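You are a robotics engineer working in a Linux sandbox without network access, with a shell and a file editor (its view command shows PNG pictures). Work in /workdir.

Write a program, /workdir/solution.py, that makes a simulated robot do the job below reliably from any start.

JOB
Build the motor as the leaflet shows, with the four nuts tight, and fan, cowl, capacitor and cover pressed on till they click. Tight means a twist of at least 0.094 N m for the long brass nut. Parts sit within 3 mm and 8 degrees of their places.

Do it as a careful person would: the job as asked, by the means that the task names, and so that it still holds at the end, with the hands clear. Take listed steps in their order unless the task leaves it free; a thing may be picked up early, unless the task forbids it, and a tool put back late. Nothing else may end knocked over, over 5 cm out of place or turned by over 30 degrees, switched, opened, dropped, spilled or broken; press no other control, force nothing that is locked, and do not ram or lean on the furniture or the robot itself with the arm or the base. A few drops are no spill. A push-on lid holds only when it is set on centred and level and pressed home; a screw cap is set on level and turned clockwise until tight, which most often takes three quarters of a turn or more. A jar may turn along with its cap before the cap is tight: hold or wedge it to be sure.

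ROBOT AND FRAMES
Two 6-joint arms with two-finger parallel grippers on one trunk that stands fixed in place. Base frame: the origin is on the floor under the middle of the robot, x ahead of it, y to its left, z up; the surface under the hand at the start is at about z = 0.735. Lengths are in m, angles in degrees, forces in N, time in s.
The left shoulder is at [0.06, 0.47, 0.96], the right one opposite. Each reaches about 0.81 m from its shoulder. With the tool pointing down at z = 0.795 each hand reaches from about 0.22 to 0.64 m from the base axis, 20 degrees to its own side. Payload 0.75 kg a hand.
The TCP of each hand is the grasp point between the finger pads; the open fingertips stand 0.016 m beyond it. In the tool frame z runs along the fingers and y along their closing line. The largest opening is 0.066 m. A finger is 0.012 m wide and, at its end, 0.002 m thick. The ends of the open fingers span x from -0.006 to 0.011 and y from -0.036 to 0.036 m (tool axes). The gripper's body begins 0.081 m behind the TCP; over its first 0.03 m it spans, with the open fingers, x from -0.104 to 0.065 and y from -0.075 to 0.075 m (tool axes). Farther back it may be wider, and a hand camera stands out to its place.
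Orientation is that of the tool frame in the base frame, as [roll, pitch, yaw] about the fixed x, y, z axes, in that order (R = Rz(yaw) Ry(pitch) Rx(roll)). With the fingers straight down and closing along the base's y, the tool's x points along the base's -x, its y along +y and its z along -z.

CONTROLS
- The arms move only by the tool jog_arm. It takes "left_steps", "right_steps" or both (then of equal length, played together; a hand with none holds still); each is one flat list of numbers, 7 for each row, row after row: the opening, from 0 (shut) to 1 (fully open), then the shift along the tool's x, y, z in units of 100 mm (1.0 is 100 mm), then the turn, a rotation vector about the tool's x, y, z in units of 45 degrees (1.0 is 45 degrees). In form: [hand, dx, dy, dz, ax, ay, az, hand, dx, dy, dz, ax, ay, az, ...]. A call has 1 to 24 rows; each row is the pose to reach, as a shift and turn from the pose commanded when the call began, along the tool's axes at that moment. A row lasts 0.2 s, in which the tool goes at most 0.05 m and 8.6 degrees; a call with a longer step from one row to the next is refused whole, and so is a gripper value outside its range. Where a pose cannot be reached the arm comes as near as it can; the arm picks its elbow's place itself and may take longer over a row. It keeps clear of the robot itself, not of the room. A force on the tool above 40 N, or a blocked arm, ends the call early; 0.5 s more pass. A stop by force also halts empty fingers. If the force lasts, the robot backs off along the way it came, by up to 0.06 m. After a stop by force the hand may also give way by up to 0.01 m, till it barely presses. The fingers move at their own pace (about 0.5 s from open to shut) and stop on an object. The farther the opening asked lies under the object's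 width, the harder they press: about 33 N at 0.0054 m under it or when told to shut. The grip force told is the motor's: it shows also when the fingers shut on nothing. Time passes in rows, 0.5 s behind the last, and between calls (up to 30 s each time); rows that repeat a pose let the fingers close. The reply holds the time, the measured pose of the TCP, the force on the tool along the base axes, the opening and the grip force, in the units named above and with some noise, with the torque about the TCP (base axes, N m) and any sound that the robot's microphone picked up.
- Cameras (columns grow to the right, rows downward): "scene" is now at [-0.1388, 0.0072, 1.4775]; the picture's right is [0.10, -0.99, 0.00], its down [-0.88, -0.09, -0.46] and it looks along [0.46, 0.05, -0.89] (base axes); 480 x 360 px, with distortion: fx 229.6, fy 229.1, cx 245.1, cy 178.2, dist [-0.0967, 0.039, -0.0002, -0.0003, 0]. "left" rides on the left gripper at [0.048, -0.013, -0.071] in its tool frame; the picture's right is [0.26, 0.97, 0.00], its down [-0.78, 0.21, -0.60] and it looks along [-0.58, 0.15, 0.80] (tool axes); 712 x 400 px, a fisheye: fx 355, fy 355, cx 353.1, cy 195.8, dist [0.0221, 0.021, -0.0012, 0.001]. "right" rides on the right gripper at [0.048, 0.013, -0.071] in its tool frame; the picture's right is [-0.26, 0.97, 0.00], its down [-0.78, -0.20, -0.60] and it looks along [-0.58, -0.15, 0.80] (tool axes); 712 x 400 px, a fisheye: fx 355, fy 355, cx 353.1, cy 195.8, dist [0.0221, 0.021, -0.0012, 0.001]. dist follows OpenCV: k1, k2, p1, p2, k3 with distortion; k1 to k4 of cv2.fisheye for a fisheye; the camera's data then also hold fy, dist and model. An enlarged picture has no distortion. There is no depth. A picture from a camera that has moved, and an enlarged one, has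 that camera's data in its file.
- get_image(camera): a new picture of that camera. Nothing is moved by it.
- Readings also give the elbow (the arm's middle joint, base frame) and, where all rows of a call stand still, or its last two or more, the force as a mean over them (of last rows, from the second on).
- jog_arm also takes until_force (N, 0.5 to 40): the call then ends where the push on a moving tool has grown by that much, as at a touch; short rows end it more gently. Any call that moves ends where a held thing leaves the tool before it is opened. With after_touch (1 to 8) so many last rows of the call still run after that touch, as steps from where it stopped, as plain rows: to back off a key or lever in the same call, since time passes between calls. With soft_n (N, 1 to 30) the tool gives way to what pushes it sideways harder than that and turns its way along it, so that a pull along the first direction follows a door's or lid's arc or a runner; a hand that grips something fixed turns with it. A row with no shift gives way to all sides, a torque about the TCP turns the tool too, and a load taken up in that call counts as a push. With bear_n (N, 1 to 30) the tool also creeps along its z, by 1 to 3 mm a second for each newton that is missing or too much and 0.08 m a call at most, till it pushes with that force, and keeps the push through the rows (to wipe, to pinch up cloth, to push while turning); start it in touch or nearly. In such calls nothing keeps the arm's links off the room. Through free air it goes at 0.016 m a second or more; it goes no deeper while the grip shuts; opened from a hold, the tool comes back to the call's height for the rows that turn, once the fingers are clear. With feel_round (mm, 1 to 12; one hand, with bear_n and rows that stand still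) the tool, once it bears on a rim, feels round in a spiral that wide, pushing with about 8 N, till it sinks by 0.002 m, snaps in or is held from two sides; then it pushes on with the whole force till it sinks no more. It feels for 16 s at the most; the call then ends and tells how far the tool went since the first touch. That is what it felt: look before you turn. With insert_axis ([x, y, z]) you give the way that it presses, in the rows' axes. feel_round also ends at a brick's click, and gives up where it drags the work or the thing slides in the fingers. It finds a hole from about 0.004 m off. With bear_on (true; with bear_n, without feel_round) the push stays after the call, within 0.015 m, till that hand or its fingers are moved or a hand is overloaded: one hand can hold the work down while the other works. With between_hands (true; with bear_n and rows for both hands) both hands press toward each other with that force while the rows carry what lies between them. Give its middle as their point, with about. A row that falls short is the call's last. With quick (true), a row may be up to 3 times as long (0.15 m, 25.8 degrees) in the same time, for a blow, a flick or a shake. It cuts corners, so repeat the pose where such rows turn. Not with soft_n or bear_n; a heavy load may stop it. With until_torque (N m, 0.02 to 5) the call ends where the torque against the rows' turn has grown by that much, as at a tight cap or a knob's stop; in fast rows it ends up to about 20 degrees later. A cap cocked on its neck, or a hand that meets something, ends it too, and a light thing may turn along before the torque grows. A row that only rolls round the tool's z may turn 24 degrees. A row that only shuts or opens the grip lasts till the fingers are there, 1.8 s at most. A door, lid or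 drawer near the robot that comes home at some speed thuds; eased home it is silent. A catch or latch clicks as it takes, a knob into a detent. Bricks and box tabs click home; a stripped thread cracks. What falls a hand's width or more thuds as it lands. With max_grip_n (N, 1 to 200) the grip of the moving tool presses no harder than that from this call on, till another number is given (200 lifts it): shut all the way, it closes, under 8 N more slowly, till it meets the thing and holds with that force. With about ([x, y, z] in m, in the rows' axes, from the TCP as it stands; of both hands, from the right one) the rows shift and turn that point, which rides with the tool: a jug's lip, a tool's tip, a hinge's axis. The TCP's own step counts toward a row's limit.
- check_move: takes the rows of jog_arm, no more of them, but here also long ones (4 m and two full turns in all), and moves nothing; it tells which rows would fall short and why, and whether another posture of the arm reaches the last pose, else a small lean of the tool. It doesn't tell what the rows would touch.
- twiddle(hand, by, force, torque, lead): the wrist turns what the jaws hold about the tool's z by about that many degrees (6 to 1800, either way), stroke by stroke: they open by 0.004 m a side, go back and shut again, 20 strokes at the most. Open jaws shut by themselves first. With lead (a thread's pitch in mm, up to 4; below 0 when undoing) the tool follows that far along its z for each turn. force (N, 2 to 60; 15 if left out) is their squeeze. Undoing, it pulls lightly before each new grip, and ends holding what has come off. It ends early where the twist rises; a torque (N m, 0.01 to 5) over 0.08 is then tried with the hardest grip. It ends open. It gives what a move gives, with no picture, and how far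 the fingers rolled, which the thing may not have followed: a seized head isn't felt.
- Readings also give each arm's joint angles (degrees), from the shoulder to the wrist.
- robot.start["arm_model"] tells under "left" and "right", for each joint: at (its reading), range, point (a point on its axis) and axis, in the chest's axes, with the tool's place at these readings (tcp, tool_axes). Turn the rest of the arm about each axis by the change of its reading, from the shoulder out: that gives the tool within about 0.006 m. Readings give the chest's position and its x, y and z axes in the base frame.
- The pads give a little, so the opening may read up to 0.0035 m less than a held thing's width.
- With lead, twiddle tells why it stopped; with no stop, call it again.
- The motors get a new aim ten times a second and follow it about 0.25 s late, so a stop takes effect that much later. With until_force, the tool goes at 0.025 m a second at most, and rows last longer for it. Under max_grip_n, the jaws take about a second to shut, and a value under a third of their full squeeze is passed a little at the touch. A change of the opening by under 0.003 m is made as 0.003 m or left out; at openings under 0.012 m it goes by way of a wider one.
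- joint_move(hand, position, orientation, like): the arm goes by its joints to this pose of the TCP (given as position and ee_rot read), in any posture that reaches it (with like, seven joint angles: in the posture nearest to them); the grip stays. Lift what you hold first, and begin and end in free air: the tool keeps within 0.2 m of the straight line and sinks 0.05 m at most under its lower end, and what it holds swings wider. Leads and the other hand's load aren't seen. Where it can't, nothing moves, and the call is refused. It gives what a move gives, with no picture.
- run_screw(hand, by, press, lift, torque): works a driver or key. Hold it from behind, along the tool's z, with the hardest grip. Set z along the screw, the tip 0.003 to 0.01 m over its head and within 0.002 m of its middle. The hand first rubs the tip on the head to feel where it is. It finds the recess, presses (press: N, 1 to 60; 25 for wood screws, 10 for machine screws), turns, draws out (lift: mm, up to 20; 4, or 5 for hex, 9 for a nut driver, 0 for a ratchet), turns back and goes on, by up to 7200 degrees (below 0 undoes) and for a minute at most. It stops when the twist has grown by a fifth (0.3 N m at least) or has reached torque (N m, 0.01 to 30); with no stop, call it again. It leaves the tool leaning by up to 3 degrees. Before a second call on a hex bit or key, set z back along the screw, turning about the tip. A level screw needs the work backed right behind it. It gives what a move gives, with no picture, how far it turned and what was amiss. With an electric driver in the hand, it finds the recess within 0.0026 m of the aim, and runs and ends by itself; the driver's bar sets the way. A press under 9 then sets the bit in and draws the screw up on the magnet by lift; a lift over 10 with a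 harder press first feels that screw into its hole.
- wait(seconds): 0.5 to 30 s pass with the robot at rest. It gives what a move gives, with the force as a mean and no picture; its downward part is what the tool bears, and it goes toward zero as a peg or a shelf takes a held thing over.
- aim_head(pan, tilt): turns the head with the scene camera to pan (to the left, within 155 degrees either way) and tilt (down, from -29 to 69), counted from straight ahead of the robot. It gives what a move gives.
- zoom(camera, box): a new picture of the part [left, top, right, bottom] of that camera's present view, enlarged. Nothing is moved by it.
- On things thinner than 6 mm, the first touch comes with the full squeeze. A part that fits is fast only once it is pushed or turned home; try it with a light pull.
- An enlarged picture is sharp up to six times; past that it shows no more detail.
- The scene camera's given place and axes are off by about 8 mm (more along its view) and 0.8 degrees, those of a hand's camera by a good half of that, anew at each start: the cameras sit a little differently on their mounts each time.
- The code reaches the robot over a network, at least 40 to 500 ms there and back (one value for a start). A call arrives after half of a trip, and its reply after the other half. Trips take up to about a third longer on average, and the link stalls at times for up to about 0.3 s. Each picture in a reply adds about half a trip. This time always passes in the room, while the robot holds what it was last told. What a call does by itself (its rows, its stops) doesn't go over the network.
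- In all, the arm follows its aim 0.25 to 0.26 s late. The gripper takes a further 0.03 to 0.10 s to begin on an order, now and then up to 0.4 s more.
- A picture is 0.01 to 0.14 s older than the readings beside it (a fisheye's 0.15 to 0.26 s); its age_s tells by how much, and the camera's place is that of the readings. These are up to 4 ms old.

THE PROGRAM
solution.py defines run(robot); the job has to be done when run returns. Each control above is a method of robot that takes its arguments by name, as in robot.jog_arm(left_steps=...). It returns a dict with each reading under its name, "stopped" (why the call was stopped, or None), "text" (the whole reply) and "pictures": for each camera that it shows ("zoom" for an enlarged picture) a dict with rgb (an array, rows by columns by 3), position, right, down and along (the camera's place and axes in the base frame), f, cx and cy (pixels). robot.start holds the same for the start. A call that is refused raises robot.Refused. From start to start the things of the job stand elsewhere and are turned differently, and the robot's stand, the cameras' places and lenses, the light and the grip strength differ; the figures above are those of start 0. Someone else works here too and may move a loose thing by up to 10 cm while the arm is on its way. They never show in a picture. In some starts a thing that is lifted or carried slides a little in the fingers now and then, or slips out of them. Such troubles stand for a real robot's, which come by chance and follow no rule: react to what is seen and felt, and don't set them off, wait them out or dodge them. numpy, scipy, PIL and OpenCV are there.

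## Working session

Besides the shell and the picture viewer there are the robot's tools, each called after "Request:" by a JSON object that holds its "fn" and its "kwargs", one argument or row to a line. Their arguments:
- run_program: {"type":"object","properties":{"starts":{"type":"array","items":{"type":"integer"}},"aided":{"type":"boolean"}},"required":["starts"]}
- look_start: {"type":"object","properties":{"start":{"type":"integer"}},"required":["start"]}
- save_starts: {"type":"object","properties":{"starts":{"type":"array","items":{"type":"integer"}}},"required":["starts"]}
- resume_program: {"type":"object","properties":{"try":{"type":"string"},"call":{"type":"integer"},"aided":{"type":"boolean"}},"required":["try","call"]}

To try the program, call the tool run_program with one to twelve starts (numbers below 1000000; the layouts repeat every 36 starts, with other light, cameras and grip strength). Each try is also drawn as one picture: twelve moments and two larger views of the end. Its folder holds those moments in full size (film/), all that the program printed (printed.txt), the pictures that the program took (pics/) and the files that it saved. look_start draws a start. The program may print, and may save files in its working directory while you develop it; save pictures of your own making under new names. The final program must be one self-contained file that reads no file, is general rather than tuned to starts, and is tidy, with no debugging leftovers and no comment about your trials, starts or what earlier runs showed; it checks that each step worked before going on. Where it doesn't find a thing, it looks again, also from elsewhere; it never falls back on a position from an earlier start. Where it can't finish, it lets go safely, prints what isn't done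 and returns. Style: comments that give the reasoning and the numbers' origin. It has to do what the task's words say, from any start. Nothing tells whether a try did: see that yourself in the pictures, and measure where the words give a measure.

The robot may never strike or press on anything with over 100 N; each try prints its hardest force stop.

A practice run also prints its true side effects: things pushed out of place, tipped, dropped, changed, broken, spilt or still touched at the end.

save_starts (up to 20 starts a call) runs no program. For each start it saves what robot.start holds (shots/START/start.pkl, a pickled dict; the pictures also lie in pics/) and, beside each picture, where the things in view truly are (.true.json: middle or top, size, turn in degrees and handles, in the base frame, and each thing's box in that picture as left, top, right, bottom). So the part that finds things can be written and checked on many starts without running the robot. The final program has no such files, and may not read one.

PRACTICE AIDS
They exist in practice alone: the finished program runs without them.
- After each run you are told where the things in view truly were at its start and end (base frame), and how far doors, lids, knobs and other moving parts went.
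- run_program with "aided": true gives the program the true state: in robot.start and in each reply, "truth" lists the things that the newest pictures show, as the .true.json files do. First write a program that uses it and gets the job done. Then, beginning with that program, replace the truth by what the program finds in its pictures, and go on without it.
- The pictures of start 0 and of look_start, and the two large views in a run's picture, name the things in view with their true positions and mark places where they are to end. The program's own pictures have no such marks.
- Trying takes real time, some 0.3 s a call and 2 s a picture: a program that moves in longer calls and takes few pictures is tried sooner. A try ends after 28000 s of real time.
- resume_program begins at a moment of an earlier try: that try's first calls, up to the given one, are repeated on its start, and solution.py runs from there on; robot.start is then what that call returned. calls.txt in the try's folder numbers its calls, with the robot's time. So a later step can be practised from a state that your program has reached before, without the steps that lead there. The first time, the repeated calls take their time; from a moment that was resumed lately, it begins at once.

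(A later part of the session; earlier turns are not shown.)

```bash
cd /workdir && sed -n 1,330p src/m5_plan.py
```

```text
# ---------------------------------------------------------------- room for the hand

FINGERTIP = np.array([3.6, 0, 16]) * MM  # midway between the fingers' ends, in the tool frame
# Joint ranges with a margin; the elbow and the wrist's pitch are kept off their straight, singular positions.
LIMITS = np.array([[-170, -95, 26, -165, 10, -165], [170, 70, 160, 165, 112, 165]]) * DEG


def within_limits(q):
    # With the hand rolled over, its housing meets the forearm some 32 degrees sooner.
    return q is not None and (q >= LIMITS[0]).all() and (q <= LIMITS[1]).all() and q[4] <= LIMITS[1, 4] + 32 * DEG * np.cos(q[5])


def box_points(low, high, spacing):
    axes = [np.linspace(a, b, 2 + int((b - a) / spacing)) for a, b in zip(low, high)]
    grid = np.stack(np.meshgrid(*axes, indexing="ij"), -1).reshape(-1, 3)
    return grid[((grid == low) | (grid == high)).any(1)] * MM


def finger_points():
    """Points on the finger at +y when shut: a wedge that grows toward the hand."""
    points = []
    for back in np.r_[0:20:2.5, 20:98:4]:
        grown = min(back, 68)
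        x0, x1, y0, y1 = min(-3, -1.25 - 0.39 * grown), max(10.5, 8.5 + 0.24 * grown), 0.099 * grown, 2.1 + 0.437 * grown
        xs, ys = np.linspace(x0, x1, 3 + int((x1 - x0) / 4)), np.linspace(y0, y1, 2 + int((y1 - y0) / 4))
        points += [(x, y, 16 - back) for x in xs for y in ys if x in (x0, x1) or y in (y0, y1)]
    return np.array(points) * MM


FINGER_POINTS = finger_points()
# Rail, camera and the housing opposite it, as the robot's description bounds them.
BODY_POINTS = np.vstack([box_points((-28, -75, -111), (28, 75, -81), 6), box_points((28, -23, -105), (65, 23, -68), 6),
                         box_points((-104, -24, -135), (-28, 24, -84), 10), box_points((-35, -35, -230), (35, 35, -111), 18)])


def hand_points(width):
    finger = FINGER_POINTS + [0, width / 2, 0]
    return np.vstack([finger, finger * [1, -1, 1], BODY_POINTS])


def floor_under(points, margin=3 * MM):
    on_tray = (points[..., :2] > np.array(TRAY[0]) * MM - margin) & (points[..., :2] < np.array(TRAY[1]) * MM + margin)
    return np.where(on_tray.all(-1), 0, TABLE)


class Bench:
    """What stands where."""

    def __init__(self, stand):
        self.parts = []
        self.base = np.eye(4)  # the motor base's pose; it creeps on the tray while it is worked on
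        self.ceiling = TABLE  # during a search, anything may stand anywhere up to this height
        # The robot's own platform overhangs the near edge (the robot keeps 15 mm off it); the leaflet stands behind.
        self.fixed = [(BASE, self.base), (FIXTURES, np.eye(4)), (Shape().prism(rectangle(300, 900, 0, (-107, 0)), 770, 848), stand),
                      (Shape().prism(rectangle(50, 500, 0, (50, 0)), -20, 400), pose([0.25, 0, 0], rot_y(12 * DEG)))]

    def solids(self, but=()):
        return [(BASE, self.base)] + [(p.kind.shape, p.pose) for p in self.parts if p not in but]

    def loose(self, kind=None):
        return [p for p in self.parts if not p.fitted and kind in (None, p.kind)]

    def missing(self, kind):
        return KIT[kind] - sum(part.kind is kind for part in self.parts)

    def motor(self, but=()):
        """The base with all that is fitted, as one shape in the bench frame."""
        shape = Shape().add(BASE, self.base)
        for part in self.parts:
            if part.fitted and part not in but:
                shape.add(part.kind.shape, part.pose)
        return shape

    def shift_motor(self, X):
        self.base[:] = X @ self.base
        for part in self.parts:
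            if part.fitted:
                part.pose = X @ part.pose

    def prop_near(self, points, reach):
        """Is there anything within reach of these points that a part could lean on, be it the tray's edge?"""
        return ((floor_under(points, reach) == 0).any() and (floor_under(points, -reach) < 0).any()
                or any(shape.distance(apply(inverse(T), points), 2 * reach).min() < reach for shape, T in self.solids() + self.fixed[1:2]))

    def room(self, points, but=(), floor=True):
        """The least distance from points to anything on the bench; 30 mm stands for any more."""
        gap = min(30 * MM, (points[:, 2] - np.maximum(floor_under(points), self.ceiling)).min() if floor else np.inf)
        low = points[points[:, 2] < 0.2]
        for shape, T in self.fixed:
            gap = min(gap, shape.distance(apply(inverse(T), low), gap).min(initial=gap))
        for part in self.parts:
            if part not in but:
                near = low[np.linalg.norm(low - part.middle, axis=1) < part.kind.size + gap]
                if len(near):
                    gap = min(gap, part.kind.shape.distance(apply(inverse(part.pose), near), gap).min())
        return gap


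# ---------------------------------------------------------------- choosing grasps

def azimuth(arm, point):
    way = point - arm.geometry.shoulder
    return np.arctan2(way[1], way[0])


def rest_joints(side):
    """The hand drawn back to its own side, above everything and out of the head camera's way."""
    return joints_for(side, pose(SHOULDER[side] + [0.28, 0, 0.10], tool_axes(0, 0)))


def lies(T):
    return tilt_of(T) > 60 * DEG


class Grasp:
    """The tool's pose in a part's frame, with the pads' distance when shut on it and when open.

    `twist` turns the part's frame as it rests into its frame as it is held.
    """

    def __init__(self, kind, heading, lean, width, ahead, height, twist=np.eye(4), cost=0.0):
        R = tool_axes(heading, lean)
        if kind.flat:  # a leaning finger touches with its lower corner, so that little of it reaches below the grip
            self.pad = FINGERTIP + [4.4 * MM * min(1, lean / (25 * DEG)), 0, 0]
        else:  # square to a round part's axis, the fingertips have to pass its widest place
            self.pad = FINGERTIP - UP * (4 if width < 40 * MM else 1.5) * MM * np.clip((abs(np.sin(lean)) - 0.75) / 0.2, 0, 1)
        self.tool = pose(rot_z(heading) @ [ahead, 0, height] - R @ self.pad, R)
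        self.heading, self.lean, self.width, self.height, self.twist, self.cost = heading, lean, width, height, twist, cost
        self.style, self.shaky = (lean, width, ahead, height), ahead != 0 or abs(lean) > 61 * DEG and kind.weight > 3
        self.wide = min(Arm.JAWS, width + 12 * MM)
        self.loose = min(Arm.JAWS, width + 5 * MM)


class Tamp(Grasp):
    """The fingertips, `width` apart, on a part's top. When they lean, they touch it with their lowest corners."""

    def __init__(self, kind, lean, width):
        super().__init__(kind, 0, lean, width, 0, kind.height)
        self.pad = FINGERTIP + [6.5 * MM * min(1, lean / (8 * DEG)), 0, 0]
        self.tool[:3, 3] = kind.height * UP - self.tool[:3, :3] @ self.pad
        self.loose = width


def grasps(kind, T, makeshift):
    """The grasps that come at a part at T from above: the usual ones, or else makeshifts for a part in a bad place."""
    holds, heights, twists = kind.holds, [kind.grip], [np.eye(4)]
    leans = np.arange(0, 61 if tilt_of(T) < 5 * DEG else 91, 2.5 if makeshift else 5)
    if lies(T):
        leans = np.arange(-150, 151, 5 if makeshift else 10)
        if kind is not ROTOR:  # held near its middle, it does not swing
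            heights = [0.65 * kind.height, 0.5 * kind.height][:1 + makeshift]
        if kind is NUT:  # it lies on a flat, so it is taken across the corners; and either end may be the top
            holds, twists = [(30, 14.9, 0)], [np.eye(4), pose([0, 0, kind.height], rot_x(np.pi))]
    elif kind is NUT and T[2, 3] < TABLE / 2 and makeshift:  # on the table it may stand close to the tray's edge
        heights = [15 * MM]
    elif T[2, 3] < 4 * MM:  # off its holder, a thin ring cannot be reached under
        heights = [max(kind.grip, 0.4 * MM)]
    if makeshift and not lies(T):
        if kind in (COVER, NUT):  # the jaws square it up as they shut
            twists = [pose(R=rot_z(angle * DEG)) for angle in (range(-20, 21, 10) if kind is COVER else range(-25, 31, 5))]
        elif not kind.fold or kind is SHIELD:  # friction holds it by a chord on the near side, up to 10 degrees off
            holds = [(None, width * np.cos(angle), -width / 2 * np.sin(angle)) for _, width, _ in holds for angle in np.array([0, 5, 10]) * DEG]
    for (heading, width, ahead), lean, twist in itertools.product(holds, leans * DEG, twists):
        for turn in (np.arange(0, 360, 7.5 if heading is None else 360 / kind.fold) + (heading or 0)) * DEG:
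            up = T[2, :3] @ twist[:3, :3] @ tool_axes(turn, lean)
            if up[2] < -0.45 and abs(up[1]) < (0.15 if lies(T) else 0.45):
                cost = (max(np.arccos(min(-up[2], 1)), 0 if lies(T) else lean) / (30 * DEG)) ** 2
                cost += makeshift * (1 + (3 * abs(yaw_of(twist)) if twist[2, 2] > 0 else 0) + (30 * -ahead / width if heading is None else 0))
                yield from (Grasp(kind, turn, lean, width * MM, ahead * MM, height, twist, cost) for height in heights)


def backed(T, by):
    return shifted(T, -by * T[:3, 2])


def strain(arm, poses):
    """How awkward the postures for these tool poses are; infinite if one cannot be reached."""
    worst = 0.0
    for T in poses:
        q = arm.geometry.joints(T)
        if not within_limits(q) or np.linalg.norm((T[:3, 3] - arm.geometry.shoulder)[:2]) < 0.16:  # or it would meet its own arm
            return np.inf
        # The hand follows its command badly near the shoulder's stop, with a nearly straight elbow or wrist, and
        # with a much rolled forearm.
        _, shoulder, elbow, roll, pitch, spin = q / DEG
        worst = max(worst, max(0, shoulder - 67) / 2 + max(0, 52 - elbow) / 11 + max(0, 34 - elbow) / 6
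                    + max(0, 30 - pitch) / 12 + (roll / 70) ** 2 + (spin / 160) ** 2)
    return worst


def can_lift(arm, q, weight, margin=0.2):
    """The shoulder's motor is at its limit when gravity pulls the joint 2.5 degrees from its command."""
    return q is not None and (not weight or arm.sag(q, weight)[1] < (2.5 - margin) * DEG)


def crowding(gap, enough, least):
    return np.inf if gap < least else 6 * max(0, 1 - gap / enough) ** 2


LOOK_FROM = 45 * MM  # how far the open hand stands back from a part to look at it


def approach(bench, arm, part, T, grasp):
    """The cost of getting the open hand round a part to T, and whether it has to come straight down for that."""
    hand = hand_points(grasp.wide)
    at_grasp = apply(T, hand)
    # The finger's points lie 2 mm outside its true corners, so they may seem to touch the floor.
    if ((at_grasp[:, 2] - floor_under(at_grasp)).min() < (-2 if part.kind.flat else 0.5 - 2.5 * np.sin(tilt_of(T))) * MM
            or part.kind.shape.distance(apply(grasp.tool, hand)).min() < 1.5 * MM):
        return np.inf, False

    def cramp(poses):
        return max(crowding(bench.room(apply(X, hand), [part], floor=False), 10 * MM, 2.5 * MM) + strain(arm, [X]) for X in poses)

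    there = cramp([T, shifted(T, 15 * MM * UP)])
    if there == np.inf:
        return there, False
    return min((max(there, cramp([backed(T, LOOK_FROM / 2), backed(T, LOOK_FROM)])), False),
               (max(there, cramp([shifted(T, 30 * MM * UP)])) + 2.5, True))


def way_out(bench, arm, part, T, grasp):
    """The shortest level shift after which a part taken with the tool at T can be raised, or None.

    A heavy part far out has to be drawn nearer first, and one beside the robot's platform away from it.
    """
    points = np.vstack([hand_points(grasp.width)[::2], apply(inverse(grasp.tool), part.kind.hull)])

    def clear(shifts):
        return all(bench.room(apply(shifted(T, shift), points), [part], floor=False) > 2 * MM for shift in shifts)

    weight = part.kind.weight
    for margin, far in itertools.product((0.2, 0.05) if weight else [0], np.arange(0, 201, 20) * MM):
        for turn in np.array([180, 160, 200, 135, 225, 90, 270, 45, 315, 0] if far else [0]) * DEG:
            shift = rot_z(azimuth(arm, T[:3, 3]) + turn) @ [far, 0, 0]
            q = arm.geometry.joints(shifted(T, shift + 25 * MM * UP))
            if (within_limits(q) and can_lift(arm, q, weight, margin)
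                    and clear(shift * gone / far + (3 if weight else 15) * MM * UP for gone in np.arange(20 * MM, far + MM, 10 * MM))
                    and clear(shift + height * MM * UP for height in (40, 70, 100))):
                return shift
    return None


def place_crowding(bench, part, grasp, poses, rise):
    hand = hand_points(grasp.loose)
    gap = 30 * MM
    # The fingertips may end just above what the part sits on, so the test begins a little higher.
    for T, height in itertools.product(poses, np.linspace(3.5 * MM, rise, 2 + int(rise / (20 * MM)))):
        gap = min(gap, bench.room(apply(shifted(T, height * UP), hand), [part]))
        if gap < 1 * MM:
            break
    return crowding(gap, 5 * MM, 1 * MM)


class Goal:
    """A place for a part on `site`, with the heights (mm) of its foot: clear of everything, first able to touch,
    where it is let go, and home.

    `within`: how well it has to be aimed. `caught`: once below this it cannot go astray. `slack`: how far above home
    it may stay. `fold`: the symmetry of the fit, as for a Kind. `tamps`: the openings with which fingertips can press
    on the part. `clicks`: it is a push fit. `onto`: the goal of a part that it goes over, and that may lean.
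    `gently`: it is eased in by sight, not by feel.
    """

    def __init__(self, site, kind, at, clear, entry, release, home, within=0.9, caught=None, slack=1.2, fold=0, tamps=(),
                 clicks=False, onto=None, gently=False):
        self.site, self.kind, self.at, self.fold = site, kind, np.array(at) * MM, fold
        self.clear, self.entry, self.release, self.home = clear * MM, entry * MM, release * MM, home * MM
        self.within, self.caught, self.slack = within * MM, (caught or max(entry - 2.5, release + 2)) * MM, slack * MM
        self.tamps, self.clicks, self.onto, self.gently = tamps, clicks, onto, gently
        self.part, self.plan, self.stuck = None, None, False  # the part that has been let go here, and how

    def pose(self, z, R=np.eye(3)):
        return self.site @ set_down(self.kind, R, self.at, z)

    def attitudes(self, grasp):
        """The ways in which the part may be turned here, each with a cost."""
        if self.fold and not isinstance(grasp, Tamp):
            return [(0.0, rot_z(yaw * DEG)) for yaw in np.arange(0, 360, 360 / self.fold)]
        return [(0.0, rot_z(yaw * DEG - grasp.heading)) for yaw in np.arange(0, 360, 7.5)]

    def prospect(self, R):
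        """What is still to be done for a part that is left here."""
        return 0.0


class Spot(Goal):
    """A free place on the tray where a part is set down, to be taken up again with a better grip.

    `outlook` gives the cost of going on from a resting pose.
    """

    def __init__(self, kind, at, lying, outlook):
        super().__init__(np.eye(4), kind, at / MM, 25, 0, 0, 0)
        self.lying, self.outlook, self.known = lying, outlook, {}

    def attitudes(self, grasp):
        # Let go at up to 0.6 of the angle at which it would tip over, a part rocks back upright.
        most = min(0.6 * np.arctan(min(self.kind.radius, 30 * MM) / (self.kind.height / 2)), 30 * DEG) * (self.kind is not NUT)
        tips = [(0, np.pi / 2), (0, -np.pi / 2)] if self.lying else [(3 * share ** 2, share * most) for share in {0, 0.5, 1} if most or not share]
        hinge = unit(grasp.tool[:3, 1] * [1, 1, 0])
        return [(cost, rot_z(yaw - grasp.heading) @ rot(hinge * tip)) for cost, tip in tips
                for yaw in np.arange(0, 360, 30 if self.lying else 15) * DEG]

    def rest(self, R):
        """The pose in which the part ends when let go in the attitude R."""
        return self.pose(0, on_side(self.kind, np.arctan2(R[1, 2], R[0, 2])) if self.lying else rot_z(yaw_of(R)))

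    def prospect(self, R):
        key = round(np.arctan2(R[1, 2], R[0, 2]) / (30 * DEG)) % 12 if self.lying else 0
            self.known[key] = self.outlook(self.rest(R))


class Plan:
    """A way to move a part: it is taken (`from_above`, or along the fingers), drawn out by `drag` and left at `goal`
    in the attitude R."""

    def __init__(self, cost, part=None, goal=None, arm=None, grasp=None, R=None, from_above=False, drag=None):
        self.cost, self.part, self.goal, self.arm, self.grasp, self.R = cost, part, goal, arm, grasp, R
        self.from_above, self.drag = from_above, drag
        self.turned = 0  # how many rows of a stroke the hand has turned a nut

    def __bool__(self):
        return bool(self.cost < np.inf)

    @property
    def pick(self):
        """The tool's pose as it takes the part."""
```

```bash
cd /workdir && sed -n 331,620p src/m5_plan.py
```

```text
        return self.part.pose @ self.grasp.twist @ self.grasp.tool

    def tool(self, z, turn=0.0):
        """The tool's pose with the part at the height z, turned clockwise by `turn`."""
        return self.goal.pose(z, rot_z(-turn) @ self.R) @ self.grasp.tool


def cheapest(plans):
    return min(plans, key=lambda plan: plan.cost, default=Plan(np.inf))


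def plan_placing(bench, arm, part, grasp, goal, heights=None, sweep=0.0):
    """The best way to have a part at a goal, given how it is held: at these heights, and turned by up to `sweep`."""
    options, heights = [], heights or [goal.release]
    for cost, R in goal.attitudes(grasp):
        there = [goal.pose(z, rot_z(-turn) @ R) @ grasp.tool for turn in sorted({0, sweep / 2, sweep}) for z in heights]
        above = goal.pose(goal.clear, R) @ grasp.tool
        cost += 2 * strain(arm, there + [above])
        if cost < np.inf:
            options.append((cost + 3 * (not can_lift(arm, arm.geometry.joints(above), part.kind.weight, 0.05)), R, there))
    best = Plan(np.inf)
    for cost, R, there in sorted(options, key=lambda option: option[0]):
        if cost >= best.cost:
            break
        cost += place_crowding(bench, part, grasp, there, goal.clear - heights[0])
        if cost < best.cost:
            best = cheapest([best, Plan(cost + goal.prospect(R), part, goal, arm, grasp, R)])
    return best


def plan_touch(bench, arms, goal, grasp_at, heights, sweep=0.0):
    """The best way to get at the part that has been left at a goal; `grasp_at` gives the grasp for a lean."""
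    best = Plan(np.inf)
    for lean, arm in itertools.product(np.arange(0, 61, 5) * DEG, arms):
        cost = (lean / (30 * DEG)) ** 2
        if cost < best.cost:
            plan = plan_placing(bench, arm, goal.part, grasp_at(lean), goal, heights, sweep)
            plan.cost += cost
            best = cheapest([best, plan])
    return best


def plan_move(bench, arms, part, start, goal, makeshift=False):
    """The best way to take a part from the pose `start` to a goal in one go."""
    options, placings, best = [], {}, Plan(np.inf)
    for grasp in grasps(part.kind, start, makeshift):
        T = start @ grasp.twist @ grasp.tool
        options += [(grasp.cost + strain(arm, [T]), arm, grasp, T) for arm in arms]
    for least, arm, grasp, T in sorted(options, key=lambda option: option[0]):
        # Grasps that differ only by a turn which the goal allows are set down alike.
        key = (arm, grasp.style, round(grasp.heading / DEG, 1) % (360 / goal.fold) if goal.fold else 0)
        if least + (placings[key].cost if key in placings else 0) >= best.cost:
            continue
        cost, from_above = approach(bench, arm, part, T, grasp)
        if cost + grasp.cost >= best.cost:
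            continue
        if key not in placings:
            placings[key] = plan_placing(bench, arm, part, grasp, goal)
        placing = placings[key]
        # A hold by a chord, or on a much tilted part, is good for a short way only.
        cost += grasp.cost + placing.cost + 8 * (not isinstance(goal, Spot) and grasp.shaky)
        drag = way_out(bench, arm, part, T, grasp) if cost < best.cost else None
        if drag is not None:
            R = placing.R @ rot_z(placing.grasp.heading - grasp.heading)
            best = cheapest([best, Plan(cost + np.linalg.norm(drag) / (60 * MM), part, goal, arm, grasp, R, from_above, drag)])
    return best


def room_on_tray(bench, part, lying):
    """A grid of places on the tray, and the gap that would stay round a part at each."""
    grid = np.array([(x, y, 15) for x in range(-140, 121, 20) for y in range(-380, 381, 20)]) * MM
    room = np.min([shape.distance(apply(inverse(T), grid * [1, 1, level]), 0.2)
                   for shape, T in bench.solids([part]) + bench.fixed[1:3] for level in (0.1, 1)], axis=0)
    room = np.minimum(room, np.minimum(grid[:, :2] - np.array(TRAY[0]) * MM, np.array(TRAY[1]) * MM - grid[:, :2]).min(1) + 10 * MM)
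    return grid, room - (part.kind.size if lying else part.kind.radius)


def free_spots(bench, part, arms, lying):
    """Places on the tray with room for a part and a leaning hand: the best near each arm, and the best for both."""
    grid, room = room_on_tray(bench, part, lying)
    # A hand that points down is at ease about 0.42 m from its shoulder, and at its end 0.2 m farther.
    beyond = [np.linalg.norm((grid - arm.geometry.shoulder)[:, :2], axis=1) - 0.42 for arm in arms]
    unease = [(far / 0.1) ** 2 + 30 * (far > 0.2) for far in beyond]
    tight = np.where(room > 12 * MM, (np.maximum(0, 70 * MM - room) / (20 * MM)) ** 2, np.inf)
    picks = {np.argmin(tight + cost) for cost in unease + [np.max(unease, axis=0)]}
    return [grid[k, :2] for k in picks if tight[k] < np.inf]


def plan_putting_down(bench, arm, grasp):
    """The nearest free place where an arm can set its load down just as it hangs."""
    part = arm.load
    grid, room = room_on_tray(bench, part, lies(part.pose))
    for at in grid[np.argsort(np.linalg.norm(grid - part.middle, axis=1) + 20 * np.maximum(0, 20 * MM - room))]:
        R = rot_z(azimuth(arm, at) - azimuth(arm, part.middle)) @ part.pose[:3, :3]
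        plan = Plan(0, part, Spot(part.kind, at[:2], lies(part.pose), None), arm, grasp, R)
        if strain(arm, [plan.tool(0), plan.tool(25 * MM)]) < np.inf and place_crowding(bench, part, grasp, [plan.tool(0)], 25 * MM) < np.inf:
            return plan
    raise Trouble(f"there is no place to set the {part.kind.name} down")


def plan_via_spot(bench, arms, part, goal, plan_to):
    """The best of the plans that `plan_to` gives for free spots, counting what then remains to reach the goal."""
    def onward(T):
        return 3 + (plan_move(bench, arms, part, T, goal).cost if goal else 0)

    def standing(at):
        return Spot(part.kind, at, False, onward)

    def lying(at):
        def outlook(T):
            cost = onward(T)
            return cost if cost < np.inf or not stands else 3 + plan_move(bench, arms, part, T, standing(at)).cost
        return Spot(part.kind, at, True, outlook)

    stands = part.kind is not ROTOR  # the rotor cannot stand on its tip
    best = cheapest(plan_to(standing(at)) for at in free_spots(bench, part, arms, False) if stands)
    for at in free_spots(bench, part, arms, True) if part.kind.lies else ():
        best = best or plan_to(lying(at))
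    return best


def plan_part(bench, arms, part, goal, good_enough):
    """The first move that brings a part to a goal: straight there if that is easy, else by way of a free spot."""
    best = Plan(np.inf)
    for makeshift in (False, True):
        def plan_to(target):
            return plan_move(bench, arms, part, part.pose, target, makeshift)

        if goal and best.cost > good_enough:
            best = cheapest([best, plan_to(goal)])
        if best.cost > good_enough:
            staged = plan_via_spot(bench, arms, part, goal, plan_to)
            best = staged if staged.cost < best.cost - 1 else best
        good_enough = 18
    return best


def plan_job(bench, arms, parts, goal, good_enough):
    """The first move toward getting one of the parts to a goal, be it to clear a neighbour out of the way."""
    best = cheapest(plan_move(bench, arms, part, part.pose, goal) for part in parts)
    for part in parts:
        if best.cost > good_enough:
            best = cheapest([best, plan_part(bench, arms, part, goal, good_enough)])
    for part, other in itertools.product(parts, bench.loose()):
        if not best and other is not part and np.linalg.norm(other.middle - part.middle) < 0.15:
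            bench.parts.remove(other)
            helps = plan_part(bench, arms, part, goal, 30)
            bench.parts.append(other)
            if helps:
                best = plan_part(bench, arms, other, None, 12)
    return best


# ---------------------------------------------------------------- ways through the air

def drawn_in(arm, T):
    """Joint angles for T, or for the nearest pose toward the shoulder to which the arm can lift its load."""
    toward = rot_z(azimuth(arm, T[:3, 3])) @ [1, 0, 0]
    for back in np.arange(0, 200, 10) * MM:
        q = arm.geometry.joints(shifted(T, -back * toward))
        if can_lift(arm, q, arm.load.kind.weight if arm.load else 0) and q[2] > LIMITS[0, 2]:
            return q
    return None


OPEN_HAND = hand_points(Arm.JAWS)[::12]


def arm_balls(arm, q=None):
    """An arm's hand and forearm as balls: a middle and a radius each."""
    q = arm.q if q is None else q
    tool = arm.geometry.tool(q)
    forearm = apply(tool, [0, 0, -WRIST_TO_TCP]) - np.linspace(0, FOREARM, 12)[:, None] * (rot_z(q[0]) @ rot_y(q[1] + q[2]) @ UP)
    return np.vstack([np.c_[apply(tool, OPEN_HAND), np.zeros(len(OPEN_HAND))], np.c_[forearm, np.full(12, 30 * MM)]])


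def apart(A, B):
    return (cdist(A[:, :3], B[:, :3]) - A[:, 3:] - B[:, 3]).min()


def passes(arm, start, end, balls):
    """Does an arm keep well clear of these balls as it swings from one set of joint angles to another?"""
    return all(apart(arm_balls(arm, q), balls) > 45 * MM for q in np.linspace(start, end, 13)[1:])


def route(bench, arm, goal, points, other):
    """Joint angles to swing through, so that `points` (tool frame) get to `goal` well clear of the bench and the `other` arm."""
    start, tool, balls = arm.q, arm.geometry.tool, arm_balls(other)

    def room_at(q):
        return min(bench.room(apply(tool(q), points), [arm.load]), apart(arm_balls(arm, q), balls) - 20 * MM)

    ends, ends_room = [apply(tool(q), points) for q in (start, goal)], [room_at(start), room_at(goal)]

    def spare(a, b):
        moved = np.linalg.norm(apply(tool(a), points) - apply(tool(b), points), axis=1).max()
        least = np.inf
        for q in np.linspace(a, b, 3 + int(moved / (12 * MM)))[1:-1]:
            P = apply(tool(q), points)
            # In a fast swing the hand strays by 15 mm; near the ends it is slow, and may be as near as the ends are.
            needed = min(15 * MM, *(room - 1 * MM + 0.15 * np.linalg.norm(P - end, axis=1).max() for room, end in zip(ends_room, ends)))
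            least = min(least, room_at(q) - needed)
            if least < -10 * MM:
                break
        return least

    def raised(q, by):
        return drawn_in(arm, shifted(tool(q), by * UP))

    def swung_up(q, by):  # a stretched arm rises only by its shoulder
        reach = np.linalg.norm((tool(q)[:3, 3] - arm.geometry.shoulder)[:2])
        return q - [0, by / reach, 0, 0, 0, 0] if can_lift(arm, q, arm.load.kind.weight if arm.load else 0, 0.05) else None

    def ways():
        lows, heights = [P[:, 2].min() for P in ends], np.array([60, 110, 160, 200, 260, 320]) * MM
        yield []
        for height, rises in itertools.product(heights, itertools.product((raised, swung_up), repeat=2)):
            yield [rise(q, height - low) for rise, q, low in zip(rises, (start, goal), lows) if height > low + 10 * MM]
        chance = np.random.default_rng(0)
        for height in np.tile(heights[3:], 14):  # out of a tight corner by some step aside, and then up
            steps = [arm.geometry.joints(shifted(tool(q), chance.uniform([-0.06, -0.06, 0], [0.03, 0.06, 0.06]))) for q in (start, goal)]
            steps = [step if within_limits(step) else q for step, q in zip(steps, (start, goal))]
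            yield [steps[0], *(swung_up(q, max(0, height - low)) for q, low in zip(steps, lows)), steps[1]]

    best = (-np.inf, None)
    for vias in ways():
        path, room = [start] + [q for q in vias if q is not None] + [goal], np.inf
        for a, b in zip(path, path[1:]):
            room = min(room, spare(a, b)) if room > best[0] else room
        if room >= 0:
            return path[1:]
        best = max(best, (room, path[1:]), key=lambda option: option[0])
    if best[0] < -6 * MM:
        raise Trouble(f"no clear way for the {arm.side} hand")
    return best[1]


# ---------------------------------------------------------------- places to look from

def hidden_share(bench, part, eye, blockers=()):
    """How much of a part's outline other things hide from an eye."""
    local = apply(inverse(part.pose), eye)
    P = part.kind.shape.outline(local)[0]
    P = apply(part.pose, P[~part.kind.shape.hides(P, local, 0.1 * MM)])
    return np.any([shape.hides(apply(inverse(T), P), apply(inverse(T), eye), -0.5 * MM)
                   for shape, T in [*bench.solids([part]), *blockers]], axis=0).mean()


def viewpoint(bench, arm, part, blockers=(), keep_off=None, beside=None):
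    """Joint angles from which the hand camera sees a part well, or None.

    `keep_off`: balls to stay away from, also on the way from rest. `beside`: another eye, from whose line of sight this one is to differ.
    """
    middle, options, hand = part.middle, [], hand_points(arm.JAWS)[::2]
    toward = azimuth(arm, middle)
    for turn, steep, far in itertools.product(np.arange(-75, 76, 15) * DEG, np.arange(20, 71, 10) * DEG, (0.15, 0.19, 0.24, 0.31)):
        sight = rot_z(toward + turn) @ [np.sin(steep), 0, -np.cos(steep)]
        eye = middle - sight * (far + part.kind.size)
        postures = []
        for off_axis in np.array([18, 30, 42]) * DEG:  # the camera sees between the fingers from 5 to 60 degrees
            R = tool_axes(toward + turn, steep - off_axis)
            T = pose(eye - R @ arm.eye[:3, 3], R)
            postures.append((strain(arm, [T]), off_axis, T))
        cost, _, T = min(postures, key=lambda posture: posture[:2])
        if cost < np.inf:
            cost = 0.4 * cost + 8 * far + np.abs(arm.geometry.joints(T) - arm.q).max() / 4
            if beside is not None:
                cost += 4 * (sight @ unit(middle - beside)) ** 2
            options.append((cost, T, eye))
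    best = (np.inf, None)
    for cost, T, eye in sorted(options, key=lambda option: option[0]):
        if cost >= best[0]:
            break
        cost += 6 * hidden_share(bench, part, eye, blockers)
        if cost < best[0] and bench.room(apply(T, hand)) > 20 * MM:
            q = arm.geometry.joints(T)
            if keep_off is None or apart(arm_balls(arm, q), keep_off) > 55 * MM and passes(arm, rest_joints(arm.side), q, keep_off):
                best = (cost, q)
    return best[1]
```

```bash
cd /workdir && cat src/m6_find.py src/m7_setup.py
```

```text
# ---------------------------------------------------------------- finding loose parts

def spread(across, up, tilt, turn):
    return np.array([across * MM, across * MM, up * MM, tilt * DEG, tilt * DEG, turn * DEG])


def turns(kind, step):
    """Turns about its axis that cover all looks of a part, `step` metres apart at its rim."""
    period = 2 * np.pi / kind.fold if kind.fold else 0
    return np.linspace(0, period, 1 + int(period * kind.radius / step), endpoint=False)


def set_down(kind, R, at, level):
    """The pose in which a part, turned by R, has its middle over `at` and its lowest point at `level`."""
    middle = R @ kind.middle
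    return pose([at[0] - middle[0], at[1] - middle[1], level - (kind.hull @ R[2]).min() * (R[2, 2] < 0.999)], R)


def on_side(kind, heading):
    """Lying with its top toward `heading`; a hexagon lies on a flat."""
    return rot_z(heading) @ rot_y(np.pi / 2) @ rot_z(np.pi / 2)


def resting_poses(kind, view, pixel, reach, lying):
    """The ways in which a part seen within `reach` metres of a pixel may rest there."""
    attitudes = ([on_side(kind, a * DEG) for a in range(0, 180 if kind is NUT else 360, 10)] if lying
                 else [rot_z(a) for a in turns(kind, 4 * MM)])
    poses = []
    for level, margin in ((0, reach), (TABLE, -reach)):
        at = view.on_level(pixel, level + (kind.radius if lying else kind.height / 2))[0]
        if floor_under(at, margin) == level:
            poses += [set_down(kind, R, at, level) for R in attitudes]
    # A wide part that stands over the tray's edge tips outward till its rim meets the table.
    at = view.on_level(pixel, TABLE / 3 + kind.height / 2)[0]
    beyond = np.r_[at[:2] - np.array(TRAY[1]) * MM, np.array(TRAY[0]) * MM - at[:2]]
    if not lying and kind.radius > 20 * MM and -reach < beyond.max() < kind.size + reach:
        hinge = rot_z(beyond.argmax() * np.pi / 2) @ [0, 1, 0]
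        for tilt, R in itertools.product(np.array([14, 22, 30]) * DEG, attitudes):
            R = rot(hinge * tilt) @ R
            poses.append(set_down(kind, R, at, TABLE))
    return poses


def propped_poses(kind, view, pixel):
    """The ways in which a fallen part at a pixel may be propped up on a holder or on another part."""
    poses = []
    for tilt, toward, spin in itertools.product((15, 30, 45), range(0, 360, 30), turns(kind, 12 * MM)):
        R = rot(rot_z(toward * DEG) @ [0, tilt * DEG, 0]) @ rot_z(spin)
        middle = apply(set_down(kind, R, (0, 0), 0), kind.middle)
        poses.append(set_down(kind, R, view.on_level(pixel, middle[2])[0], 0))
    return poses


def leans(T):
    return 5 * DEG < tilt_of(T) < 60 * DEG


def rests(kind, T):
    """Could a part stay at T: not on its edge, not in the tray, and not hanging beside it?"""
    hull = apply(T, kind.hull)
    if lies(T) and not kind.lies or (hull[:, 2] - floor_under(hull, -3 * MM)).min() < (-6 if leans(T) else -3) * MM:
        return False
    return hull[:, 2].min() < TABLE + 4 * MM or floor_under(apply(T, kind.middle), 4 * MM) == 0


def slid_to_floor(view, kind, T):
    """A leaning part, moved along the line of sight till its lowest point is on the table or the tray."""
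    hull, sight = apply(T, kind.hull), T[:3, 3] - view.camera[:3, 3]
    lowest = hull[hull[:, 2].argmin()]
    return shifted(T, sight * (floor_under(lowest, -8 * MM) + 1 * MM - lowest[2]) / sight[2])


def doubt_for(kind, T, doubt):
    """A round part's turn about its own axis cannot be seen, so a fit has to leave it alone."""
    return doubt if kind.fold or lies(T) else np.r_[doubt[:5], 1e-4]


def refine(view, kind, T, reaches):
    """Fit a resting part to one view: only a leaning one may change its tilt and height."""
    return fit([(view, kind.shape)], T, doubt_for(kind, T, spread(4, 3, 6, 8) if leans(T) else spread(4, 0.3, 0.4, 8)), reaches)


def likeness(view, kind, wood):
    """0 to 1 for each pixel: has it the colour of this kind of part?"""
    light = 2 * np.log(view.smooth(1.5)) - wood
    red, blue, tolerance, _ = kind.colour
    like = np.exp(-((light[..., 0] - light[..., 1] - red) ** 2 + (light[..., 2] - light[..., 1] - blue) ** 2) / (2 * tolerance ** 2))
    return like * (light[..., 1] < -0.5) if kind.colour is BLACK else like


def pixel_grid(view, step=4):
    height, width = view.rgb.shape[:2]
    return np.stack(np.meshgrid(np.arange(step // 2, width, step), np.arange(step // 2, height, step)), -1)


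def judge(view, kind, T, wood):
    """0 to 1: how well a view bears out the edges and the colour of a part at T."""
    P, uv, normal = view.outline(kind.shape, T)
    eye = apply(inverse(T), view.camera[:3, 3])
    if not rests(kind, T) or len(P) < 0.3 * (~kind.shape.hides(kind.shape.outline(eye)[0], eye, 0.1 * MM)).sum():
        return 0.0
    scale = view.pixels_per_metre(P.mean(0))
    pixels = np.random.default_rng(0).uniform(uv.min(0) - 8 * MM * scale, uv.max(0) + 8 * MM * scale, (800, 2))
    pixels = pixels[view.contains(pixels) & ~view.blocked(view.on_level(pixels, P[:, 2].mean()))]
    behind, like = apply(inverse(T), view.on_level(pixels, 2 * TABLE)), sample(likeness(view, kind, wood), pixels)
    inside, around = kind.shape.hides(behind, eye, 0.3 * MM), ~kind.shape.hides(behind, eye, -2.5 * MM)
    # The colour has to end where the part ends: the leaflet, too, is grey and full of edges.
    contrast = like[inside].sum() / max(inside.sum(), 1) - 2 * np.percentile(np.r_[like[around], 0], 70)
    return view.edge_fit(uv, normal, 1.0).mean() * np.clip(contrast / kind.colour[3], 0, 1)


def slide(view, kind, guesses, reach, grain):
    """The guessed poses, each slid to where it fits a view best; the best first."""
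    slid = [seek(view, kind.shape, [T], reach, grain) for T in guesses]
    return [T for T, _ in sorted(slid, key=lambda found: -found[1])]


def examine(view, kind, guesses, reach, wood):
    """The pose near the guessed ones that a view bears out best, as its score and the pose."""
    slid = [T for T in slide(view, kind, guesses, reach, np.clip(kind.size / 15, 0.7 * MM, 2 * MM)) if leans(T) or rests(kind, T)]
    fitted = [refine(view, kind, T, np.array([2.5, 2, 1.5, 1, 1]) * MM)[0] for T in slid[:6]]
    fitted = [slid_to_floor(view, kind, T) if leans(T) else T for T in fitted]
    return max([(judge(view, kind, T, wood), T) for T in fitted], key=lambda found: found[0], default=(0, None))


class Search:
    """A search for the parts whose places are unknown, in views of one camera. Those that are found join the bench."""

    def __init__(self, bench, views, close=False):
        self.bench, self.views, self.close = bench, views, close
        self.floors, self.free, wood, anything = [], [], [], []
        for view in views:
            view.blockers += bench.solids() + bench.fixed[1:]
            grid = pixel_grid(view).reshape(-1, 2)
            floor = view.on_level(grid, 0)
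            self.floors.append(floor)
            self.free.append(~view.blocked(floor, -2.5 * MM) & (floor_under(floor, 0.14) == 0)
                             & (floor[:, 0] > TABLE_FRONT) & (floor[:, 0] < LEAFLET))
            view.blockers.append((TRAY_SHAPE, np.eye(4)))
            anything.append(view.tone[grid[:, 1], grid[:, 0]])
            wood.append(anything[-1][self.free[-1] & (floor_under(floor) == 0)])
        self.wood = 2 * np.log(np.median(np.vstack(wood if sum(map(len, wood)) > 30 else anything), axis=0))

    def seeds(self, kind):
        """The best-seen patches of the kind's colour, as views and pixels."""
        found = []
        for view, floor, clear in zip(self.views, self.floors, self.free):
            grid = pixel_grid(view)
            if clear.any():
                radius = min(kind.size, 1.3 * kind.radius) * view.pixels_per_metre(np.median(floor[clear], axis=0)) / 4
                like = likeness(view, kind, self.wood)[grid[..., 1], grid[..., 0]] * clear.reshape(grid.shape[:2])
                mass = cv2.GaussianBlur(like.astype(np.float32), (0, 0), 0.6 * radius, borderType=cv2.BORDER_CONSTANT)
                mass -= cv2.GaussianBlur(like.astype(np.float32), (0, 0), 2 * radius)
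                for row, column in np.argwhere((mass == cv2.dilate(mass, np.ones((5, 5)))) & (mass > kind.colour[3] / 5)):
                    aside = np.abs(grid[row, column] / view.rgb.shape[1::-1] - 0.5).max()
                    found.append((mass[row, column] * (1 - aside), view, grid[row, column]))
        kept = []
        for _, view, pixel in sorted(found, key=lambda seed: -seed[0]):
            at = view.on_level(pixel, kind.height / 2)[0]
            if all(np.linalg.norm(at - other) > max(kind.size, 15 * MM) for *_, other in kept):
                kept.append((view, pixel, at))
        return [seed[:2] for seed in kept[:self.bench.missing(kind) + 5]]

    def at_seed(self, kind, view, pixel):
        reach = max(9 * MM, 0.6 * kind.size)
        found, foot = (0, None), view.on_level(pixel, kind.radius / 3) * [1, 1, 0] + 2 * MM * UP
        propped = self.close and not kind.lies and self.bench.prop_near(foot, kind.size + 5 * MM)
        # The rarer a way of resting, the better it has to fit.
        for likely, handicap, poses in ((True, 0, lambda: resting_poses(kind, view, pixel, reach, False)),
                                        (kind.lies, 0.05, lambda: resting_poses(kind, view, pixel, reach, True)),
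                                        (propped, 0.08, lambda: propped_poses(kind, view, pixel))):
            if likely and found[0] < 0.55:
                score, T = examine(view, kind, poses(), reach, self.wood)
                if score - handicap > found[0] and (not leans(T) or self.bench.prop_near(apply(T, kind.hull), 5 * MM)):
                    found = (score - handicap, T)
        return found

    def confirm(self, part):
        """The score of a part where it is believed to be; its pose changes only if that is clearly off."""
        score, T = max([examine(view, part.kind, [part.pose], 5 * MM, self.wood) for view in self.views
                        if view.contains(view.project(part.middle))[0]], key=lambda found: found[0], default=(0, None))
        if score > 0.25 and np.linalg.norm(apply(T, part.kind.middle) - part.middle) > 3 * MM:
            part.pose = T
        return score

    def admit(self, part):
        if self.bench.missing(part.kind) and self.bench.room(part.middle[None], floor=False) > 0:
            self.bench.parts.append(part)
            back = inverse(part.pose)
            for view, floor, free in zip(self.views, self.floors, self.free):
                view.blockers.append((part.kind.shape, part.pose))
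                free &= ~part.kind.shape.hides(apply(back, floor), apply(back, view.camera[:3, 3]), -2.5 * MM)

    def run(self, believed, enough):
        """Admit what scores `enough`, or a little less where it was believed to be; returns the doubtful finds."""
        hints = []
        # Big parts come before small ones, as what has been found explains its patch of colour.
        for kind in KIT:
            for part in believed:
                if part.kind is kind:
                    part.score = self.confirm(part)
                    self.admit(part) if part.score > enough - 0.12 else hints.append(part)
            finds = [self.at_seed(kind, *seed) for seed in self.seeds(kind)] if self.bench.missing(kind) else []
            for score, T in sorted(finds, key=lambda found: -found[0]):
                if score > 0.15:
                    part = Part(kind, T)
                    part.score = score  # DEV
                    self.admit(part) if score > enough else hints.append(part)
        return hints
# ---------------------------------------------------------------- setting up

TRAY_HEIGHT = 0.735 - TABLE  # in the robot's frame, on a table as high as the robot's description says


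class Head:
    """The head camera. It finds the motor base, and so its own place in the bench frame."""

    def __init__(self, link):
        self.link = link
        for pan, tilt, x, y in ((0, 52, 0.47, 0), (15, 50, 0.45, 0.2), (-15, 50, 0.45, -0.2), (0, 42, 0.6, 0)):
            link.call("aim_head", pan=pan, tilt=tilt)
            link.call("wait", seconds=0.5)
            self.lens, self.to_bench = View(link.picture("scene")), np.eye(4)
            if self.find_motor(np.array([x, y, TRAY_HEIGHT])):
                return
        raise Trouble("the motor base is not in sight")

    def zoom(self, at, half):
        """An enlarged picture about a point, of `half` pixels of the plain picture to each side."""
        self.lens.camera = self.to_bench @ self.lens.given
        middle = np.clip(self.lens.project(at)[0], half, np.array(self.lens.rgb.shape[1::-1]) - half)
        view = View(self.link.picture("scene", [*(middle - half), *(middle + half)]))
        view.camera = self.to_bench @ view.given
        return view

    def views(self):
        """The tray and the table round it, in eight pictures that are enlarged as far as they stay sharp."""
        return [self.zoom(np.array([x, y, 10]) * MM, 40) for x in (-100, 110) for y in (-360, -120, 120, 360)]

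    def find_motor(self, near):
        view = self.zoom(near, 62)
        guesses = [pose(near + [x, y, 0], rot_z(turn * DEG)) for x in (-0.07, 0.07) for y in (-0.12, 0, 0.12) for turn in (-4, 0, 4)]
        T, _ = seek(view, BASE, guesses, 0.1, 2 * MM)
        T, _ = fit([(view, BASE)], T, spread(10, 3, 0.5, 3), np.array([4, 3, 2, 1.5, 1]) * MM)
        self.to_bench = inverse(T)
        # The tray is nine times as wide as the base, so it fixes the camera's errors much better.
        kit = Shape().add(BASE, np.eye(4)).add(TRAY_SHAPE, np.eye(4))
        for kind, at in NESTS:
            kit.add(kind.shape, pose(np.array(at) * MM))
        X, agree = fit([(view, kit) for view in self.views()], np.eye(4), spread(20, 20, 1.5, 2),
                       np.array([12, 8, 6, 4, 3, 2, 1.5, 1, 0.8]) * MM)
        print("head %.2f" % agree)  # DEV
        self.to_bench = inverse(T @ X)
        return agree > 0.55

    @property
    def stand(self):
        """The robot's base frame in the bench frame, to about 25 mm. Any tilt of the tray is the camera's own."""
        T, eye = inverse(self.to_bench), self.lens.given[:3, 3]
        level = rot(np.cross(T[:3, 2], UP))
        return inverse(pose(eye + level @ (T[:3, 3] - eye), rot_z(yaw_of(level @ T[:3, :3]))))


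def fix_on_base(arm, view, doubt):
    """Improve the arm's geometry from a view of the motor base, which may lie `doubt` metres beside where it should."""
    sight = unit(-view.camera[:3, 3])
    guesses = [pose(sight * depth * doubt, rot(sight * roll * doubt))
               for depth in (-0.3, 0, 0.3) for roll in np.linspace(-4, 4, 3 + 2 * int(doubt / (10 * MM)))]
    T, _ = seek(view, BASE, guesses, doubt, 2 * MM, level=False)
    T, agree = fit([(view, BASE)], T, np.repeat([30 * MM, 5 * DEG], 3), np.array([6, 5, 4, 3, 2, 1.5, 1, 0.7, 0.5]) * MM)
    print("cal", arm.side, round(agree, 2), d6(difference(T, np.eye(4))))  # DEV
    if agree > 0.68:
        arm.geometry.add_fix(view.q, inverse(T) @ view.tool)


def calibrate(arm, stand):
    """Measure how the camera sits on the hand; then look at the motor base from postures that differ in every joint."""
    rest = rest_joints(arm.side)
    if not arm.find_fingers():
        arm.swing(rest + [0, 0, 0, 0, -25 * DEG, 0], hold=2)  # before another background
        if not arm.find_fingers():
            raise Trouble(f"the {arm.side} hand's camera does not make out the fingers")
    arm.geometry = Geometry(arm.side, stand)
    toward, fixes = azimuth(arm, np.zeros(3)), arm.geometry.fixes
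    for turn, lean, sight in ((0, 15, 38), (0, 38, 52), (-45, 25, 42), (45, 25, 42), (20, 0, 45), (-20, 8, 22),
                              (30, 40, 52), (-30, 40, 52), (0, 0, 30), (0, 25, 45), (-15, 15, 35)):
        R = tool_axes(toward + turn * DEG, lean * DEG)
        # The fingertips stay 45 mm above the rods, and more while it is not known where they are. The camera sees
        # the flange at `sight` degrees from straight down.
        tip = (ROD_TOP + (45 if fixes else 70)) * MM * UP
        eye = tip + R @ (arm.eye[:3, 3] - FINGERTIP)
        back = rot_z(toward + turn * DEG) @ [-(eye[2] - FLANGE_TOP * MM) * np.tan(sight * DEG), 0, 0]
        T = pose(tip - R @ FINGERTIP + back - eye * [1, 1, 0], R)
        options = [arm.geometry.joints(shifted(T, rot_z(toward) @ [-nearer * MM, 0, 0])) for nearer in range(0, 90, 10)]
        options = [q for q in options if within_limits(q)]
        if options and len(fixes) < 6:
            arm.swing(options[0], hold=2)
            fix_on_base(arm, arm.look(50 * MM * UP, 0.25 if fixes else 0.32), (55, 20, 15, 10)[min(len(fixes), 3)] * MM)
    arm.swing(rest)
    if len(fixes) < 4:
        raise Trouble(f"the {arm.side} hand's camera does not make out the motor base")
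```

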